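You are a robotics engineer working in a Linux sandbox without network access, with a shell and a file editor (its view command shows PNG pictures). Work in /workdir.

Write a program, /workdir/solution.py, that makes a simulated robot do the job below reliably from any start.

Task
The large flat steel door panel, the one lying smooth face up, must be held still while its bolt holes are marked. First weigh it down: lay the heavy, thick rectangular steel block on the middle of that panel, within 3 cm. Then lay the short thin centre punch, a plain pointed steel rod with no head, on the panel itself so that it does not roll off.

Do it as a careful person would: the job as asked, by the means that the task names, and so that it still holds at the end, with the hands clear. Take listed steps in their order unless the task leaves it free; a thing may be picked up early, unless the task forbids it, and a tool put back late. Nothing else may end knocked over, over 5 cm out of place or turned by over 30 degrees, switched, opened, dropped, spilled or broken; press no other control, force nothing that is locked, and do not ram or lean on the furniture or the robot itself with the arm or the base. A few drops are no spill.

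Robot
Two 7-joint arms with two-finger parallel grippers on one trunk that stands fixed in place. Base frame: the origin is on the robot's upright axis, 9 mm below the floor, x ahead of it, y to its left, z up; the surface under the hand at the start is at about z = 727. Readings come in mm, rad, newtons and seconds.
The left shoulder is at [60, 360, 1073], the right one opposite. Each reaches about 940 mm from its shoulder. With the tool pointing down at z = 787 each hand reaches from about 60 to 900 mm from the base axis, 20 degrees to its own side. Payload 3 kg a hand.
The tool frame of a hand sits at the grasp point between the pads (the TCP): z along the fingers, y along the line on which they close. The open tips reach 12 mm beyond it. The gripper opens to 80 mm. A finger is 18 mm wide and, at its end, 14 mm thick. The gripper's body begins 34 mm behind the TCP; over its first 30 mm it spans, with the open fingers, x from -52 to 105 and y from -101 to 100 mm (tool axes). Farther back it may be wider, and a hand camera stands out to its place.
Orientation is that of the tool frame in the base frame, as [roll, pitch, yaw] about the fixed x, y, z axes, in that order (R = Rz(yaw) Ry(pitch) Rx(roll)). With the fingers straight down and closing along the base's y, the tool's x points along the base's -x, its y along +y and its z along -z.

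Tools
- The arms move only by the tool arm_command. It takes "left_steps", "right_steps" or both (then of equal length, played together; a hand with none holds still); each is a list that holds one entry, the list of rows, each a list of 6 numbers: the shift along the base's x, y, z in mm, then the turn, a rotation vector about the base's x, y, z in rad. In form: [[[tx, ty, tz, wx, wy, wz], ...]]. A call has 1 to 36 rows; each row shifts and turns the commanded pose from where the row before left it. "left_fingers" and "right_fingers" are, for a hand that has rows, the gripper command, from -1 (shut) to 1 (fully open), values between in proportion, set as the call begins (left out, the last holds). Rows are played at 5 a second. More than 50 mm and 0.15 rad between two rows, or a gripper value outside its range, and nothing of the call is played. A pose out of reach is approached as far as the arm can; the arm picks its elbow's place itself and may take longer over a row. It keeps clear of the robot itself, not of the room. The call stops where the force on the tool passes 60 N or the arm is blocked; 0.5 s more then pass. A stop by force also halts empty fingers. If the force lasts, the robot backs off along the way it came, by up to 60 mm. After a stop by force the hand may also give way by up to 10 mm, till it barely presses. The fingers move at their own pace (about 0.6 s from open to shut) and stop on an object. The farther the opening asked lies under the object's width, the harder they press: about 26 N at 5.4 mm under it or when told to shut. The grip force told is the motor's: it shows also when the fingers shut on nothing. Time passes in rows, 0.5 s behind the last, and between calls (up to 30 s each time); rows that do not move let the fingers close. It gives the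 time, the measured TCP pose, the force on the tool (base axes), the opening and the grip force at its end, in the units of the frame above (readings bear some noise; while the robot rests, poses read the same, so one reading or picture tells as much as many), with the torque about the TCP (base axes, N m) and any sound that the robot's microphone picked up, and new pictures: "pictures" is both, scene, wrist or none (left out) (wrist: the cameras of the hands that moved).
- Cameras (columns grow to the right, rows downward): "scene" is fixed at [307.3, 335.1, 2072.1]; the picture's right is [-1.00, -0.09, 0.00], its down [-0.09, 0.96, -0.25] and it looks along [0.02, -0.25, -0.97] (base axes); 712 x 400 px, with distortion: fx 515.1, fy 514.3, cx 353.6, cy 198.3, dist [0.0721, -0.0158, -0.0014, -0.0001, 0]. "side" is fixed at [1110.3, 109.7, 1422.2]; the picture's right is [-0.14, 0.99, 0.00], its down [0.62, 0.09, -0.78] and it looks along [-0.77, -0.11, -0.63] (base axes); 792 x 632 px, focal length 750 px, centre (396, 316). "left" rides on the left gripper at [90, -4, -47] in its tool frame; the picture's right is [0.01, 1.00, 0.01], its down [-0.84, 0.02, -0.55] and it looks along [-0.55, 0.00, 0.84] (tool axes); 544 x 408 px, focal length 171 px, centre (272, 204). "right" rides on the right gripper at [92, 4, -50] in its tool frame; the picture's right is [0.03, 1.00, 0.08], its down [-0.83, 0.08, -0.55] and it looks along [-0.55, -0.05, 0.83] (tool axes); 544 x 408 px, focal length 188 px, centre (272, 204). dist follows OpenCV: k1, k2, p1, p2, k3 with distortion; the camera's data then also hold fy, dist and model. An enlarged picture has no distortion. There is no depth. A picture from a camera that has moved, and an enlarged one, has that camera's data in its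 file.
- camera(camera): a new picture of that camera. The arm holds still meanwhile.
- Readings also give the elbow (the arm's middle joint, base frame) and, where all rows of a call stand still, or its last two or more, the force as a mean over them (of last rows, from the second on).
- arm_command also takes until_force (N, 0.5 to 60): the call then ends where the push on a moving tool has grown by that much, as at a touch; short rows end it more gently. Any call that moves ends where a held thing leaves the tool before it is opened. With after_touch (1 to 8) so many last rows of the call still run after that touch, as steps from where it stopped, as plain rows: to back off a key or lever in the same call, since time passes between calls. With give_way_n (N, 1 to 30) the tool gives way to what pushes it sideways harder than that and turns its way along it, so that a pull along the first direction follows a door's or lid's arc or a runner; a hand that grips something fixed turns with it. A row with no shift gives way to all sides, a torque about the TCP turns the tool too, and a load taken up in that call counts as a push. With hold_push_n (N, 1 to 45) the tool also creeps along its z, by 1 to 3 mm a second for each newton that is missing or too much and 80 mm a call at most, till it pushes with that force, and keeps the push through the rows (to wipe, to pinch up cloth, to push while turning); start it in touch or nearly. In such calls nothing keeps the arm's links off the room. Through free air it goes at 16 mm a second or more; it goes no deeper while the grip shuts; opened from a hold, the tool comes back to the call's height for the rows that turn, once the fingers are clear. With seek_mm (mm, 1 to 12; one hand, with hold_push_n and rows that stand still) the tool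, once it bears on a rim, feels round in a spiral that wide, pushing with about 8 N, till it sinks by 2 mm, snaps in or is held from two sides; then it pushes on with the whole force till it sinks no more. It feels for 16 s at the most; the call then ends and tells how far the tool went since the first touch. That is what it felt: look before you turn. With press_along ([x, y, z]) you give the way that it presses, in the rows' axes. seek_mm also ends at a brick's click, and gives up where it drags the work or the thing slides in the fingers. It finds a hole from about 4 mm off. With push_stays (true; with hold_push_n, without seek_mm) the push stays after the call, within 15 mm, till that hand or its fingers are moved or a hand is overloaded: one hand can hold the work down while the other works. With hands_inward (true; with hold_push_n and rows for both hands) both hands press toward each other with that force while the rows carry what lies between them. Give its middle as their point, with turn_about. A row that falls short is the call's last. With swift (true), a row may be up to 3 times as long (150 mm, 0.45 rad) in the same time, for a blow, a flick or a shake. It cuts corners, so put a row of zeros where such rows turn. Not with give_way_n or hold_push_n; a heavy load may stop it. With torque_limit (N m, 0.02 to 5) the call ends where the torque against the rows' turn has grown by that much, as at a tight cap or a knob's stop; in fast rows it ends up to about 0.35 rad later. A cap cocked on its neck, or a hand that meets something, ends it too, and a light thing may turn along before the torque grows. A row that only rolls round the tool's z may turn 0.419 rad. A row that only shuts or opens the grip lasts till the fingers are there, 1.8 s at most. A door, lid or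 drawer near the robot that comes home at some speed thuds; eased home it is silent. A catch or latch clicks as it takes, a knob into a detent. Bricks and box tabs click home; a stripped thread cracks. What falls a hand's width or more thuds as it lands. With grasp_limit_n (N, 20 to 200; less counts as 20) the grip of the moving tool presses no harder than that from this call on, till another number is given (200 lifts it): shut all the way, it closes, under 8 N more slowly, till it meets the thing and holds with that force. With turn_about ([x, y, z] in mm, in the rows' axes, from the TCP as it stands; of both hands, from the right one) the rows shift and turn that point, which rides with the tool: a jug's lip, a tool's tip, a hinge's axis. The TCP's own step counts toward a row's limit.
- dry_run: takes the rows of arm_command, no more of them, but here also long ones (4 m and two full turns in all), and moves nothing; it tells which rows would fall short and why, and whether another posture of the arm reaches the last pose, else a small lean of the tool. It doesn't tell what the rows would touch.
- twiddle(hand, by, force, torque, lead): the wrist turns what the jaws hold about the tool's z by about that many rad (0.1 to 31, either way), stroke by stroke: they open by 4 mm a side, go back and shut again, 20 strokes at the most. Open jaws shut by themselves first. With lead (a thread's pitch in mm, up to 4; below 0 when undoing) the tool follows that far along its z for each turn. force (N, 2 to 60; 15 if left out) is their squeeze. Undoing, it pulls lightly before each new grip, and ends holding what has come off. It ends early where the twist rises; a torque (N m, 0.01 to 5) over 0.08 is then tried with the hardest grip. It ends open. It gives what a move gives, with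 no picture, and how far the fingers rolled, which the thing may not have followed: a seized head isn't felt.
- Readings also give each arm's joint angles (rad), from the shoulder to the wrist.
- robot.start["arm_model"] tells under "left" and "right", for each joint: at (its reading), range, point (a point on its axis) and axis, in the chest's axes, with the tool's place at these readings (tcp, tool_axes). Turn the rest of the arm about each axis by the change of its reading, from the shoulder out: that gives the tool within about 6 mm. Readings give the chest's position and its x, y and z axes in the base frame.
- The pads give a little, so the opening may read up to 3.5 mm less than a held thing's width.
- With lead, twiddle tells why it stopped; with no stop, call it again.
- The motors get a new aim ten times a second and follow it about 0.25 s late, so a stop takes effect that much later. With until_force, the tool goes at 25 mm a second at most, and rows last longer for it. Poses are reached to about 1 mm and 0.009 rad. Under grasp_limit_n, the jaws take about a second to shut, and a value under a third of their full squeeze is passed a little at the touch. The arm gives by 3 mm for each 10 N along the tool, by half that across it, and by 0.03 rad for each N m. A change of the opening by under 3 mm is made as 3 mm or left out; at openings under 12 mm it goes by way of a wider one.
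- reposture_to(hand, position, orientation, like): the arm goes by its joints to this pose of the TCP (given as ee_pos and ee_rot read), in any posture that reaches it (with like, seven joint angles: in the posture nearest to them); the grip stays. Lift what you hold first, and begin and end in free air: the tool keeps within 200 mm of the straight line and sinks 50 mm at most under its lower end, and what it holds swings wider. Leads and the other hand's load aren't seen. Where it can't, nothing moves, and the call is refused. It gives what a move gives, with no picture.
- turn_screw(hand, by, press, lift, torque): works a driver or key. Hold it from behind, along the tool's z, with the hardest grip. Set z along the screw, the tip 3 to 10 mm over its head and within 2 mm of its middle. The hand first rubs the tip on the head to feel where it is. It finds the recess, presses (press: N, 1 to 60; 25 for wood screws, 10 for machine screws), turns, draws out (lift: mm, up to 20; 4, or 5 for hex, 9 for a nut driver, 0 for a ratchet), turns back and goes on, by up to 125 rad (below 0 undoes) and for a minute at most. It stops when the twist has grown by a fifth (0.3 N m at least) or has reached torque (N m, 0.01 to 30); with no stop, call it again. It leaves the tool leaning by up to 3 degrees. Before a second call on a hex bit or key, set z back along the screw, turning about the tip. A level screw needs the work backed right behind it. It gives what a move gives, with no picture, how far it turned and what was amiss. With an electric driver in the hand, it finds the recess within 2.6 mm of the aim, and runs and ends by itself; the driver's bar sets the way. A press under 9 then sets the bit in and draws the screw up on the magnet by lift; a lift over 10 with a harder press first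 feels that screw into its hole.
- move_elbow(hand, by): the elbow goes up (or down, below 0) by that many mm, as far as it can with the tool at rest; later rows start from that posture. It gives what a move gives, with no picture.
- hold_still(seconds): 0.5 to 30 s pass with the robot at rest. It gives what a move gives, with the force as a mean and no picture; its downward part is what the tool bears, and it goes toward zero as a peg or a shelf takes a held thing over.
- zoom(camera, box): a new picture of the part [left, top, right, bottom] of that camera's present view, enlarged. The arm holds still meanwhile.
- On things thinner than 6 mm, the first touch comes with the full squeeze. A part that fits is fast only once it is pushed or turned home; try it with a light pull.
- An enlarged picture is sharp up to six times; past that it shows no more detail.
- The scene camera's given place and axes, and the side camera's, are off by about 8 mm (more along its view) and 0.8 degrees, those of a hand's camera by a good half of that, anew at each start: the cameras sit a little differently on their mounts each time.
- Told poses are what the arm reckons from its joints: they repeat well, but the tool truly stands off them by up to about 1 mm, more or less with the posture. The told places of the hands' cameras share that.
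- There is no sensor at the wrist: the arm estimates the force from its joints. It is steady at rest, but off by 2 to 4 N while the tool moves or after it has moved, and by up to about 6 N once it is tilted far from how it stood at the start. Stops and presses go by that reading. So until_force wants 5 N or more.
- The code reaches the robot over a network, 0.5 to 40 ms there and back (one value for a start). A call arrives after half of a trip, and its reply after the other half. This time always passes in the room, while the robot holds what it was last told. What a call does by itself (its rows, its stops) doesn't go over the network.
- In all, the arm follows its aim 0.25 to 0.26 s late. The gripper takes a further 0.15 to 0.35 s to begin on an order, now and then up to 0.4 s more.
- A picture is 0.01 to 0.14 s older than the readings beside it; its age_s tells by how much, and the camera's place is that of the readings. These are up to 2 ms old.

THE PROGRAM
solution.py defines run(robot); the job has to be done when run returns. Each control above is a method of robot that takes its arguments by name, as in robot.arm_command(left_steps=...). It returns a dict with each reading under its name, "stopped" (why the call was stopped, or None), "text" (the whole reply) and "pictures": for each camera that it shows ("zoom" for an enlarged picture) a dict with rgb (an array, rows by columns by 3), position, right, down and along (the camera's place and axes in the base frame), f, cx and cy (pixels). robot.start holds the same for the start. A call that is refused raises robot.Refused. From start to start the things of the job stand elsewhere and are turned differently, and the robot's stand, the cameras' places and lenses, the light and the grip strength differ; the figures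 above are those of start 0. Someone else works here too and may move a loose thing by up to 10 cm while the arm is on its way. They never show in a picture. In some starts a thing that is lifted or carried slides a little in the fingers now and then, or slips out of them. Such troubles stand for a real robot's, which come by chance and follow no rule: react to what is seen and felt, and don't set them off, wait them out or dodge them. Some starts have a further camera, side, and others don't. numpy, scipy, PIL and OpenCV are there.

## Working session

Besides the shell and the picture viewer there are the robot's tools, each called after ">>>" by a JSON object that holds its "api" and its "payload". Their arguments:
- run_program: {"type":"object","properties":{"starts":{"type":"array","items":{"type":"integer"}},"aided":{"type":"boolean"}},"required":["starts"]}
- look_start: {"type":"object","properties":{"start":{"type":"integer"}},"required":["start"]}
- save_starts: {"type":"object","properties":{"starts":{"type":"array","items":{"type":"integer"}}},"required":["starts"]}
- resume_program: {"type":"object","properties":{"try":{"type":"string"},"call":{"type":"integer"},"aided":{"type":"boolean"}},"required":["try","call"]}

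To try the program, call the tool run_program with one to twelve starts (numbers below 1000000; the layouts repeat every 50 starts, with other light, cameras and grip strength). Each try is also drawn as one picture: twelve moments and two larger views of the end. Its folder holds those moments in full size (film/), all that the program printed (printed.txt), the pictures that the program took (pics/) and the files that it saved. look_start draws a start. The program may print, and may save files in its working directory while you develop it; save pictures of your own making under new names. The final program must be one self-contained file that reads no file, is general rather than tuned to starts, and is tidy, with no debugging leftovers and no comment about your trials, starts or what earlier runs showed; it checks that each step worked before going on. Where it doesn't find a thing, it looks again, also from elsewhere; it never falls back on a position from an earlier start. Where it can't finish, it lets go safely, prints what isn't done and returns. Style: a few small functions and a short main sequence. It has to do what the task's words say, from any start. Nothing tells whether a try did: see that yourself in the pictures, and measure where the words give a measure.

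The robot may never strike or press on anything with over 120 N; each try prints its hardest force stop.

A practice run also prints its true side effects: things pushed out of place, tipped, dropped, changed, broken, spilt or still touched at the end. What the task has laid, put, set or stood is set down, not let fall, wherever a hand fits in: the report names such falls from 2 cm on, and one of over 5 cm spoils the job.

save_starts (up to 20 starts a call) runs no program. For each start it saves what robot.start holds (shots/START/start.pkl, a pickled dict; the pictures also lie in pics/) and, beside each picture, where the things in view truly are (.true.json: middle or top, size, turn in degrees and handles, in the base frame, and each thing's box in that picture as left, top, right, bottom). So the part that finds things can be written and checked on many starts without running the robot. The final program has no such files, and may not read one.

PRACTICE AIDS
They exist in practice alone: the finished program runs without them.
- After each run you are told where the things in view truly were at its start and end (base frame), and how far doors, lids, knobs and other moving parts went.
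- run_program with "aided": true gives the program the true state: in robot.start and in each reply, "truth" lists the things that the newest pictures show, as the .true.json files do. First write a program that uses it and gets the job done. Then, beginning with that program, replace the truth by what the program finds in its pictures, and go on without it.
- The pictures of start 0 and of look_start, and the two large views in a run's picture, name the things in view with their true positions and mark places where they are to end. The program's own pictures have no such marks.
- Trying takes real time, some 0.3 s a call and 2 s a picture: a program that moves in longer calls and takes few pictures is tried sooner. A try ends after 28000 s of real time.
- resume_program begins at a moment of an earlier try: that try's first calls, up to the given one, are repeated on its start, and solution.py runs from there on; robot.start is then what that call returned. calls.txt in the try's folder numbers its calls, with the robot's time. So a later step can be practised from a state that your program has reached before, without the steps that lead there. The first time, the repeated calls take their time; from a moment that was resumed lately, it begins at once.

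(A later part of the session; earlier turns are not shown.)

>>> {"api": "run_program", "payload": {"starts": [28,4,5,6], "aided": true}}

```text
start 28: the program ran to its end; ended at 131 s after 77 calls; force stops 0; side effects: none; picture: runs/006_start28/film.png
truly, at the start (base frame, mm): steel backing bar middle [349.0, 644.0, 832.0], turned 4.0 degrees; steel cabinet door panel middle [543.0, -6.0, 835.0], turned -83.0 degrees; centre punch middle [549.0, -347.0, 822.0], turned -6.0 degrees; old punched disc middle [490.0, 334.0, 818.0], turned -6.0 degrees; punched disc middle [497.0, 344.0, 818.0], turned -59.0 degrees; old punched disc middle [529.0, 301.0, 818.0], turned 23.0 degrees; punched disc middle [505.0, 354.0, 818.0], turned -45.0 degrees; punched disc middle [471.0, 344.0, 818.0], turned -53.0 degrees; old punched disc middle [543.0, 311.0, 818.0], turned 6.0 degrees; punched disc middle [481.0, 355.0, 818.0], turned -61.0 degrees; old punched disc middle [545.0, 334.0, 818.0], turned 91.0 degrees; old punched disc middle [530.0, 362.0, 818.0], turned -45.0 degrees; old punched disc middle [543.0, 364.0, 818.0], turned 161.0 degrees; old punched disc middle [553.0, 353.0, 818.0], turned -67.0 degrees; punched disc middle [530.0, 374.0, 818.0], turned -73.0 degrees; punched disc middle [523.0, 385.0, 818.0], turned -67.0 degrees
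truly, at the end (base frame, mm): steel backing bar middle [544.0, -6.0, 866.0], turned 7.0 degrees; steel cabinet door panel middle [543.0, -6.0, 835.0], turned -83.0 degrees; centre punch middle [560.0, -140.0, 856.0], turned 7.0 degrees; hinge leaf middle [574.0, -670.0, 830.0], turned to 0.0 degrees (shut 0.0, open -180.0); black hinge middle [589.0, -653.0, 826.0], turned -145.0 degrees; hinge leaf middle [557.0, -681.0, 827.0], turned to 0.0 degrees (shut 0.0, open -180.0); black hinge middle [577.0, -671.0, 828.0], turned -130.0 degrees; black hinge middle [559.0, -682.0, 824.0], turned -132.0 degrees; black hinge middle [589.0, -674.0, 835.0], turned -13.0 degrees; black hinge middle [538.0, -700.0, 827.0], turned -44.0 degrees; hinge leaf middle [602.0, -656.0, 830.0], turned to -86.8 degrees (shut 0.0, open -180.0); hinge leaf middle [588.0, -678.0, 835.0], turned to 0.0 degrees (shut 0.0, open -180.0); hinge leaf middle [545.0, -693.0, 823.0], turned to -58.8 degrees (shut 0.0, open -180.0); black hinge middle [598.0, -650.0, 819.0], turned -145.0 degrees; hinge leaf middle [635.0, -633.0, 825.0], turned to 0.0 degrees (shut 0.0, open -180.0); black hinge middle [638.0, -633.0, 823.0], turned -105.0 degrees
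truly, parts that move: hinge leaf turns from 0 (shut) to -180 (open) degrees: -86.8 at the start, -86.8 to -86.8 on the way, -86.8 at the end; hinge leaf turns from 0 (shut) to -180 (open) degrees: 0 at the start, 0 to 0 on the way, 0 at the end; hinge leaf turns from 0 (shut) to -180 (open) degrees: 0 at the start, 0 to 0 on the way, 0 at the end; hinge leaf turns from 0 (shut) to -180 (open) degrees: 0 at the start, 0 to 0 on the way, 0 at the end; hinge leaf turns from 0 (shut) to -180 (open) degrees: 0 at the start, 0 to 0 on the way, 0 at the end; hinge leaf turns from 0 (shut) to -180 (open) degrees: 0 at the start, 0 to 0 on the way, 0 at the end; kitchen scale tare button slides from 0 (shut) to 2 (open) mm: -0 at the start, -0 to -0 on the way, -0 at the end; left drawer slides from 0 (shut) to 350 (open) mm: 39.4 at the start, 39.4 to 39.4 on the way, 39.4 at the end
Done.

start 4: the program ran to its end; ended at 132 s after 77 calls; force stops 0; side effects: none; picture: runs/006_start4/film.png
truly, at the start (base frame, mm): steel backing bar middle [341.0, 453.0, 758.0], turned -13.0 degrees; steel cabinet door panel middle [511.0, 36.0, 760.0], turned -86.0 degrees; centre punch middle [502.0, -288.0, 749.0], turned 9.0 degrees; old punched disc middle [510.0, 315.0, 746.0], turned 1.0 degrees; old punched disc middle [572.0, 361.0, 746.0], turned -114.0 degrees; punched disc middle [549.0, 363.0, 745.0], turned -9.0 degrees; old punched disc middle [537.0, 358.0, 746.0], turned -70.0 degrees; old punched disc middle [500.0, 325.0, 745.0], turned 179.0 degrees; old punched disc middle [512.0, 347.0, 745.0], turned -52.0 degrees; punched disc middle [559.0, 374.0, 746.0], turned -16.0 degrees; old punched disc middle [548.0, 374.0, 745.0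], turned 127.0 degrees; old punched disc middle [492.0, 328.0, 746.0], turned -45.0 degrees; old punched disc middle [528.0, 367.0, 746.0], turned -22.0 degrees; punched disc middle [496.0, 343.0, 745.0], turned -8.0 degrees; old punched disc middle [516.0, 366.0, 746.0], turned -48.0 degrees; punched disc middle [559.0, 386.0, 746.0], turned -57.0 degrees
truly, at the end (base frame, mm): steel backing bar middle [512.0, 36.0, 788.0], turned 4.0 degrees; steel cabinet door panel middle [511.0, 36.0, 760.0], turned -86.0 degrees; centre punch middle [520.0, -85.0, 779.0], turned 4.0 degrees; black hinge middle [477.0, -587.0, 753.0], turned -47.0 degrees; hinge leaf middle [494.0, -571.0, 751.0], turned to 0.0 degrees (shut 0.0, open -180.0); hinge leaf middle [510.0, -561.0, 751.0], turned to 0.0 degrees (shut 0.0, open -180.0); black hinge middle [496.0, -572.0, 749.0], turned -136.0 degrees; hinge leaf middle [483.0, -582.0, 749.0], turned to -58.6 degrees (shut 0.0, open -180.0); black hinge middle [523.0, -546.0, 751.0], turned -143.0 degrees; hinge leaf middle [522.0, -571.0, 754.0], turned to 0.0 degrees (shut 0.0, open -180.0); hinge leaf middle [537.0, -549.0, 755.0], turned to -87.4 degrees (shut 0.0, open -180.0); black hinge middle [523.0, -569.0, 753.0], turned -40.0 degrees; old punched disc middle [504.0, 454.0, 745.0], turned -48.0 degrees; black hinge middle [533.0, -544.0, 746.0], turned -146.0 degrees; black hinge middle [498.0, -615.0, 753.0], turned -29.0 degrees; hinge leaf middle [541.0, -576.0, 748.0], turned to 0.0 degrees (shut 0.0, open -180.0)
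truly, parts that move: hinge leaf turns from 0 (shut) to -180 (open) degrees: 0 at the start, 0 to 0 on the way, 0 at the end; hinge leaf turns from 0 (shut) to -180 (open) degrees: -20.3 at the start, -20.3 to -20.3 on the way, -20.3 at the end; hinge leaf turns from 0 (shut) to -180 (open) degrees: 0 at the start, 0 to 0 on the way, 0 at the end; hinge leaf turns from 0 (shut) to -180 (open) degrees: 0 at the start, 0 to 0 on the way, 0 at the end; hinge leaf turns from 0 (shut) to -180 (open) degrees: -87.4 at the start, -87.4 to -87.4 on the way, -87.4 at the end; hinge leaf turns from 0 (shut) to -180 (open) degrees: 0 at the start, 0 to 0 on the way, 0 at the end; hinge leaf turns from 0 (shut) to -180 (open) degrees: 0 at the start, 0 to 0 on the way, 0 at the end; hinge leaf turns from 0 (shut) to -180 (open) degrees: 0 at the start, 0 to 0 on the way, 0 at the end
Done.

start 5: the program ran to its end; ended at 128 s after 77 calls; force stops 0; side effects: none; picture: runs/006_start5/film.png
truly, at the start (base frame, mm): steel backing bar middle [404.0, 402.0, 763.0], turned -15.0 degrees; steel cabinet door panel middle [497.0, 11.0, 766.0], turned -86.0 degrees; centre punch middle [480.0, -308.0, 754.0], turned -2.0 degrees; rivet middle [718.0, -298.0, 752.0], turned -80.0 degrees; old punched disc middle [501.0, 303.0, 751.0], turned 8.0 degrees; old punched disc middle [454.0, 304.0, 751.0], turned -129.0 degrees; old punched disc middle [491.0, 324.0, 751.0], turned -22.0 degrees; old punched disc middle [518.0, 327.0, 751.0], turned -82.0 degrees; punched disc middle [473.0, 331.0, 751.0], turned 3.0 degrees; old punched disc middle [570.0, 299.0, 751.0], turned -44.0 degrees; punched disc middle [553.0, 325.0, 751.0], turned -96.0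 degrees; old punched disc middle [525.0, 339.0, 751.0], turned -70.0 degrees; old punched disc middle [544.0, 335.0, 751.0], turned -70.0 degrees; old punched disc middle [504.0, 348.0, 751.0], turned -48.0 degrees; old punched disc middle [516.0, 349.0, 751.0], turned -22.0 degrees; punched disc middle [538.0, 344.0, 751.0], turned -10.0 degrees
truly, at the end (base frame, mm): steel backing bar middle [499.0, 12.0, 794.0], turned 3.0 degrees; steel cabinet door panel middle [497.0, 11.0, 766.0], turned -86.0 degrees; centre punch middle [506.0, -112.0, 785.0], turned 4.0 degrees; black hinge middle [505.0, -582.0, 757.0], turned -143.0 degrees; hinge leaf middle [519.0, -585.0, 761.0], turned to -87.4 degrees (shut 0.0, open -180.0); hinge leaf middle [491.0, -597.0, 757.0], turned to 0.0 degrees (shut 0.0, open -180.0); hinge leaf middle [475.0, -607.0, 757.0], turned to 0.0 degrees (shut 0.0, open -180.0); hinge leaf middle [504.0, -608.0, 760.0], turned to 0.0 degrees (shut 0.0, open -180.0); black hinge middle [457.0, -624.0, 759.0], turned -47.0 degrees; black hinge middle [505.0, -606.0, 758.0], turned -43.0 degrees; black hinge middle [515.0, -579.0, 751.0], turned -146.0 degrees; hinge leaf middle [464.0, -618.0, 755.0], turned to -59.0 degrees (shut 0.0, open -180.0); old punched disc middle [492.0, 437.0, 751.0], turned -48.0 degrees; hinge leaf middle [550.0, -567.0, 756.0], turned to 0.0 degrees (shut 0.0, open -180.0); old punched disc middle [506.0, 443.0, 751.0], turned -82.0 degrees; punched disc middle [492.0, 420.0, 751.0], turned -48.0 degrees
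truly, parts that move: front bolt guide slides from 28 (shut) to 83 (open) mm: 40.2 at the start, 28.2 to 45.1 on the way, 40.2 at the end; hinge leaf turns from 0 (shut) to -180 (open) degrees: 0 at the start, 0 to 0 on the way, 0 at the end; hinge leaf turns from 0 (shut) to -180 (open) degrees: 0 at the start, 0 to 0 on the way, 0 at the end; hinge leaf turns from 0 (shut) to -180 (open) degrees: -17.8 at the start, -17.8 to -17.8 on the way, -17.8 at the end; hinge leaf turns from 0 (shut) to -180 (open) degrees: 0 at the start, 0 to 0 on the way, 0 at the end; hinge leaf turns from 0 (shut) to -180 (open) degrees: -87.4 at the start, -87.4 to -87.4 on the way, -87.4 at the end; hinge leaf turns from 0 (shut) to -180 (open) degrees: 0 at the start, 0 to 0 on the way, 0 at the end; hinge leaf turns from 0 (shut) to -180 (open) degrees: 0 at the start, 0 to 0 on the way, 0 at the end
Done.

start 6: the program ran to its end; ended at 169 s after 102 calls; force stops 0; side effects: none; picture: runs/006_start6/film.png
truly, at the start (base frame, mm): steel backing bar middle [347.0, 411.0, 753.0], turned 15.0 degrees; steel cabinet door panel middle [507.0, -29.0, 756.0], turned -83.0 degrees; centre punch middle [520.0, -334.0, 745.0], turned 16.0 degrees; old punched disc middle [475.0, 259.0, 741.0], turned 177.0 degrees; punched disc middle [480.0, 268.0, 741.0], turned -23.0 degrees; punched disc middle [513.0, 312.0, 741.0], turned -12.0 degrees; punched disc middle [442.0, 300.0, 741.0], turned -5.0 degrees; punched disc middle [482.0, 328.0, 741.0], turned 139.0 degrees; punched disc middle [515.0, 333.0, 741.0], turned -59.0 degrees; old punched disc middle [505.0, 340.0, 741.0], turned -44.0 degrees; old punched disc middle [445.0, 332.0, 741.0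], turned -113.0 degrees; old punched disc middle [492.0, 366.0, 741.0], turned -37.0 degrees; old punched disc middle [480.0, 386.0, 741.0], turned -45.0 degrees; rivet middle [739.0, -318.0, 743.0], turned -77.0 degrees; ball-pein hammer middle [717.0, -369.0, 752.0], turned 46.0 degrees; hole punch middle [760.0, -56.0, 749.0], turned 39.0 degrees
truly, at the end (base frame, mm): steel backing bar middle [506.0, -29.0, 784.0], turned 7.0 degrees; steel cabinet door panel middle [507.0, -29.0, 756.0], turned -83.0 degrees; centre punch middle [519.0, -148.0, 775.0], turned 7.0 degrees; hinge leaf middle [534.0, -624.0, 752.0], turned to 0.0 degrees (shut 0.0, open -180.0); hinge leaf middle [519.0, -633.0, 748.0], turned to 0.0 degrees (shut 0.0, open -180.0); black hinge middle [547.0, -608.0, 747.0], turned -145.0 degrees; hinge leaf middle [546.0, -630.0, 755.0], turned to 0.0 degrees (shut 0.0, open -180.0); hinge leaf middle [559.0, -611.0, 751.0], turned to -87.0 degrees (shut 0.0, open -180.0); black hinge middle [502.0, -650.0, 749.0], turned -44.0 degrees; old punched disc middle [494.0, 392.0, 741.0], turned -78.0 degrees; hinge leaf middle [508.0, -644.0, 745.0], turned to -58.8 degrees (shut 0.0, open -180.0); old punched disc middle [480.0, 386.0, 741.0], turned -45.0 degrees; punched disc middle [514.0, 391.0, 741.0], turned -52.0 degrees; punched disc middle [506.0, 382.0, 741.0], turned -72.0 degrees; hinge leaf middle [589.0, -590.0, 747.0], turned to 0.0 degrees (shut 0.0, open -180.0); punched disc middle [481.0, 369.0, 741.0], turned -45.0 degrees
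truly, parts that move: front bolt guide slides from 28 (shut) to 81 (open) mm: 39.2 at the start, 27.5 to 39.2 on the way, 27.7 at the end; hinge leaf turns from 0 (shut) to -180 (open) degrees: 0 at the start, 0 to 0 on the way, 0 at the end; hinge leaf turns from 0 (shut) to -180 (open) degrees: 0 at the start, 0 to 0 on the way, 0 at the end; hinge leaf turns from 0 (shut) to -180 (open) degrees: 0 at the start, 0 to 0 on the way, 0 at the end; hinge leaf turns from 0 (shut) to -180 (open) degrees: -87 at the start, -87 to -87 on the way, -87 at the end; hinge leaf turns from 0 (shut) to -180 (open) degrees: 0 at the start, 0 to 0 on the way, 0 at the end; hinge leaf turns from 0 (shut) to -180 (open) degrees: 0 at the start, 0 to 0 on the way, 0 at the end; hinge leaf turns from 0 (shut) to -180 (open) degrees: 0 at the start, 0 to 0 on the way, 0 at the end
The steel block wasn't gripped; looking again.
The centre punch wasn't gripped; looking again.
Done.
```

```bash
cd /workdir; grep -v TRUTH runs/006_start6/out.txt | sed -n '9,75p' | grep -v "fingers': 1}" | sed -e 's/ T \[[^]]*\]//' | cut -c1-190; grep TRUTH runs/006_start6/out.txt | sed -n '13,32p' | grep -o "^#[0-9]*\|('g bar[^)]*)\|('punch', \[[45][^)]*)" | tr '\n' ' '; echo; grep -h 'fit_' runs/006*/out.txt
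```

```text
       find_boxes 10 0.17 (506.8 -27.6 yaw -83 L475 W299 f741 h32) -0.09 (475.9 -31.8 yaw -83 L476 W363 f741 h30)
       find_boxes 2 0.23 (505.8 -28.0 yaw -83 L469 W296 f741 h34) -0.03 (475.5 -31.7 yaw -83 L472 W360 f741 h32)
       find_boxes 10 0.27 (347.9 410.4 yaw 15 L127 W52 f741 h25) -0.19 (630.3 399.4 yaw 13 L112 W61 f741 h28)
       find_boxes 10 -0.23 (483.7 -858.1 yaw 15 L159 W45 f775 h27) -0.26 (564.9 491.8 yaw -77 L153 W55 f775 h28)
#23 r t 44.6 d [  13. -492.  -56.] {} at [447.8, -520.9, 997.2] F [1.4, -0.3, -2.2] w 79.9 0.0 
       find_boxes 2 0.13 (348.3 410.5 yaw 15 L128 W51 f741 h24) -0.18 (330.4 459.2 yaw 15 L112 W52 f741 h26)
       find_boxes 2 -0.06 (341.0 400.1 yaw 16 L110 W44 f775 h22) -0.15 (365.1 406.4 yaw 16 L160 W44 f775 h25)
#28 l t 50.2 d [0. 0. 0.] {} at [346.9, 410.5, 910.7] F [-0.3, -0.7, -0.7] w 79.9 0.0 
#29 l t 51.7 d [   0.    0. -116.] {'left_fingers': 0.73} at [347.6, 410.5, 810.8] F [0.9, 0.7, -1.1] w 69.1 0.0 
#30 l t 53.0 d [  0.   0. -55.] {'until_force': 9} at [347.5, 410.3, 803.2] F [0.4, 0.3, -0.3] w 69.1 0.0 
#31 l t 53.9 d [  0.   0. 108.] {} at [347.1, 410.5, 805.7] F [-0.5, -0.4, -0.6] w 69.1 0.0 
#32 l t 54.7 d [  0.   0. 105.] {} at [347.1, 411.0, 806.6] F [-0.9, -0.9, -0.5] w 69.1 0.0 
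#33 l t 57.9 d [103. 109. 190.] {} at [449.3, 520.2, 997.4] F [-0.6, -0.6, -0.3] w 69.1 0.0 
       find_boxes 2 0.22 (506.4 -28.5 yaw -83 L472 W298 f741 h32) -0.03 (476.1 -32.1 yaw -83 L475 W362 f741 h29)
#38 r t 67.0 d [  14. -492.  -58.] {} at [447.8, -520.2, 996.9] F [1.5, 1.1, 1.8] w 79.9 0.0 
       find_boxes 2 0.13 (348.9 411.1 yaw 15 L129 W53 f741 h22) -0.23 (339.9 427.7 yaw 37 L127 W53 f741 h25)
       find_boxes 2 -0.24 (529.4 290.9 yaw 88 L126 W51 f773 h23) -0.24 (330.0 401.9 yaw 15 L129 W52 f773 h25)
#43 l t 71.6 d [1. 1. 0.] {} at [349.4, 411.2, 911.5] F [0.4, 0.4, -0.6] w 79.9 0.1 
#44 l t 73.2 d [   0.    0. -118.] {'left_fingers': 0.76} at [349.0, 411.2, 809.6] F [0.1, 0.1, -1.1] w 70.1 0.1 
#45 l t 77.2 d [  0.   0. -53.] {'until_force': 9} at [348.6, 411.0, 756.5] F [-0.8, 0.0, 0.7] w 70.1 0.1 
       fit_box 1 -0.16 (351.6 413.0 yaw 14 L130 W53 f741 h23)
#47 l t 79.2 d [0. 0. 0.] {'left_fingers': -1.0} at [348.5, 411.0, 756.0] F [0.1, 0.2, 0.0] w 52.3 22.4 
#48 l t 81.1 d [ 0.  0. 45.] {} at [348.3, 410.7, 805.3] F [0.5, 0.2, -15.6] w 52.3 22.4 
#49 l t 86.6 d [ 157. -440.    0.] {} at [507.0, -27.7, 800.9] F [-0.9, 0.5, -15.4] w 52.3 21.7 
#50 l t 90.8 d [  0.   0. -21.] {'until_force': 20} at [507.7, -28.1, 786.1] F [0.2, 1.6, -14.2] w 52.3 21.5 STOP stopped in row 16 (left hand): the force on the tool changed by as much as w
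#51 l t 92.8 d [0. 0. 0.] {'left_fingers': 0.71} at [508.0, -28.5, 786.0] F [0.0, 0.7, 0.2] w 68.2 0.1 
#52 l t 94.7 d [  0.   0. 125.] {} at [507.6, -28.8, 911.0] F [0.8, -0.6, -1.3] w 68.2 0.1 
#53 l t 98.2 d [-58. 548.  86.] {} at [450.3, 519.1, 996.1] F [0.5, -1.8, -0.3] w 68.2 0.0 
       find_boxes 2 0.15 (504.9 -28.2 yaw -83 L469 W295 f741 h34) -0.06 (504.1 -17.6 yaw -83 L490 W296 f741 h34)
       find_boxes 2 -0.10 (527.4 -34.8 yaw 7 L126 W53 f741 h25) -0.18 (590.4 48.5 yaw 3 L127 W52 f741 h25)
       find_boxes 2 0.31 (505.3 -28.3 yaw 7 L126 W50 f775 h22) -0.15 (540.5 15.0 yaw -89 L127 W51 f775 h23)
       find_rods 10 0.38 (519.0 -331.7 yaw -74 L75 W10 f741 h9) -0.93 (434.2 -510.9 yaw -65 L100 W10 f741 h9)
       find_rods 10 -0.26 (683.6 815.1 yaw 14 L64 W6 f775 h9) -1.60 (357.6 372.5 yaw 15 L122 W13 f775 h9)
       find_rods 2 0.40 (518.4 -331.7 yaw -74 L75 W10 f741 h9) -0.35 (451.1 -281.7 yaw 7 L75 W8 f741 h9)
       find_rods 2 -0.20 (630.7 -418.8 yaw 46 L96 W13 f775 h9) -0.39 (609.2 -286.4 yaw 5 L72 W12 f775 h9)
#66 r t 115.5 d [-1. -0.  0.] {} at [517.0, -331.4, 911.1] F [0.9, 1.0, 1.3] w 79.9 0.1 
#67 r t 116.8 d [   0.    0. -116.] {'right_fingers': -0.16} at [516.7, -331.7, 795.7] F [0.1, -1.6, 2.5] w 33.4 0.1 
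#68 r t 122.4 d [  0.   0. -48.] {'until_force': 7} at [516.9, -331.9, 752.5] F [1.4, 2.6, 2.5] w 33.4 0.3 STOP stopped in row 25 (right hand): the force on the tool changed by as much as wa
       fit_rod 1 -1.00 (518.4 -331.7 yaw -74 L75 W10 f741 h9)
#70 r t 124.3 d [0. 0. 0.] {'right_fingers': -1.0} at [517.0, -331.9, 752.5] F [1.4, 2.6, 2.6] w 0.0 14.8 
#71 r t 126.4 d [  0.   0. 159.] {} at [516.0, -331.8, 911.5] F [-0.2, -0.4, 3.0] w 0.0 16.1 
       find_rods 2 0.38 (602.0 -365.8 yaw -75 L75 W11 f741 h9) -0.34 (451.2 -281.8 yaw 7 L75 W8 f741 h9)
       find_rods 2 -0.10 (589.6 -375.3 yaw -73 L66 W13 f775 h9) -0.55 (450.9 -304.1 yaw 4 L88 W11 f775 h9)
#76 r t 130.1 d [ 84. -34.   0.] {} at [601.8, -366.2, 910.8] F [1.0, -0.5, 2.0] w 79.9 0.1 
#77 r t 131.5 d [   0.    0. -116.] {'right_fingers': -0.13} at [601.5, -365.9, 795.6] F [0.7, -1.5, 1.5] w 34.6 0.0 
#78 r t 137.1 d [  0.   0. -48.] {'until_force': 7} at [602.3, -365.7, 752.6] F [-0.3, -2.4, 1.1] w 34.6 0.2 STOP stopped in row 25 (right hand): the force on the tool changed by as much as 
       fit_rod 1 -0.41 (607.9 -381.3 yaw -75 L50 W12 f741 h9)
#80 r t 139.0 d [0. 0. 0.] {'right_fingers': -1.0} at [601.6, -365.5, 752.6] F [0.0, -1.9, 1.1] w 7.0 22.7 
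#81 r t 140.7 d [ 0.  0. 47.] {} at [601.6, -365.6, 799.4] F [-0.3, -0.8, -0.2] w 7.0 22.1 
#82 r t 143.8 d [-83. 221.   0.] {} at [518.0, -145.0, 799.6] F [0.7, -0.6, 0.4] w 7.0 21.8 
#83 r t 147.4 d [  0.   0. -21.] {'until_force': 6} at [518.2, -145.2, 783.0] F [0.7, -0.7, -0.2] w 7.0 21.7 STOP stopped in row 15 (right hand): the force on the tool changed by as much as 
#25 ('g bar', [347.0, 411.0, 753.0], 15.0, 0) ('punch', [520.0, -334.0, 745.0], 16.0, 90) #27 ('g bar', [347.0, 411.0, 753.0], 15.0, 0) ('punch', [520.0, -334.0, 745.0], 16.0, 90) #35 ('g bar', [347.0, 411.0, 753.0], 15.0, 0) ('punch', [520.0, -334.0, 745.0], 16.0, 90) #37 ('g bar', [347.0, 411.0, 753.0], 15.0, 0) ('punch', [520.0, -334.0, 745.0], 16.0, 90) #40 ('g bar', [347.0, 411.0, 753.0], 15.0, 0) ('punch', [520.0, -334.0, 745.0], 16.0, 90) #42 ('g bar', [347.0, 411.0, 753.0], 15.0, 0) ('punch', [520.0, -334.0, 745.0], 16.0, 90) #46 ('g bar', [347.0, 411.0, 753.0], 15.0, 0) ('punch', [520.0, -334.0, 745.0], 16.0, 90) #55 ('g bar', [506.0, -29.0, 784.0], 7.0, 0) ('punch', [520.0, -334.0, 745.0], 16.0, 90) #57 ('g bar', [506.0, -29.0, 784.0], 7.0, 0) ('punch', [520.0, -334.0, 745.0], 16.0, 90) #59 ('g bar', [506.0, -29.0, 784.0], 7.0, 0) ('punch', [520.0, -334.0, 745.0], 16.0, 90) #61 ('g bar', [506.0, -29.0, 784.0], 7.0, 0) ('punch', [520.0, -334.0, 745.0], 16.0, 90) #63 ('g bar', [506.0, -29.0, 784.0], 7.0, 0) ('punch', [520.0, -334.0, 745.0], 16.0, 90) #65 ('g bar', [506.0, -29.0, 784.0], 7.0, 0) ('punch', [520.0, -334.0, 745.0], 16.0, 90) #69 ('g bar', [506.0, -29.0, 784.0], 7.0, 0) #73 ('g bar', [506.0, -29.0, 784.0], 7.0, 0) #75 ('g bar', [506.0, -29.0, 784.0], 7.0, 0) #79 ('g bar', [506.0, -29.0, 784.0], 7.0, 0) #87 ('g bar', [506.0, -29.0, 784.0], 7.0, 0) ('punch', [519.0, -148.0, 775.0], 7.0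, 90) #89 ('g bar', [506.0, -29.0, 784.0], 7.0, 0) ('punch', [519.0, -148.0, 775.0], 7.0, 90) #91 ('g bar', [506.0, -29.0, 784.0], 7.0, 0) ('punch', [519.0, -148.0, 775.0], 7.0, 90) 
       fit_box 1 -0.07 (348.6 644.9 yaw 4 L141 W56 f818 h29)
       fit_rod 1 -0.77 (547.0 -369.9 yaw 89 L44 W11 f818 h9)
       fit_box 1 -0.11 (338.6 454.4 yaw -14 L126 W48 f746 h28)
       fit_rod 1 0.27 (502.5 -293.2 yaw -81 L62 W9 f746 h9)
       fit_box 1 -0.08 (399.3 403.2 yaw -16 L126 W49 f752 h27)
       fit_rod 1 -0.43 (478.4 -323.7 yaw 88 L45 W9 f752 h9)
       fit_box 1 -0.16 (351.6 413.0 yaw 14 L130 W53 f741 h23)
       fit_rod 1 -1.00 (518.4 -331.7 yaw -74 L75 W10 f741 h9)
       fit_rod 1 -0.41 (607.9 -381.3 yaw -75 L50 W12 f741 h9)
```

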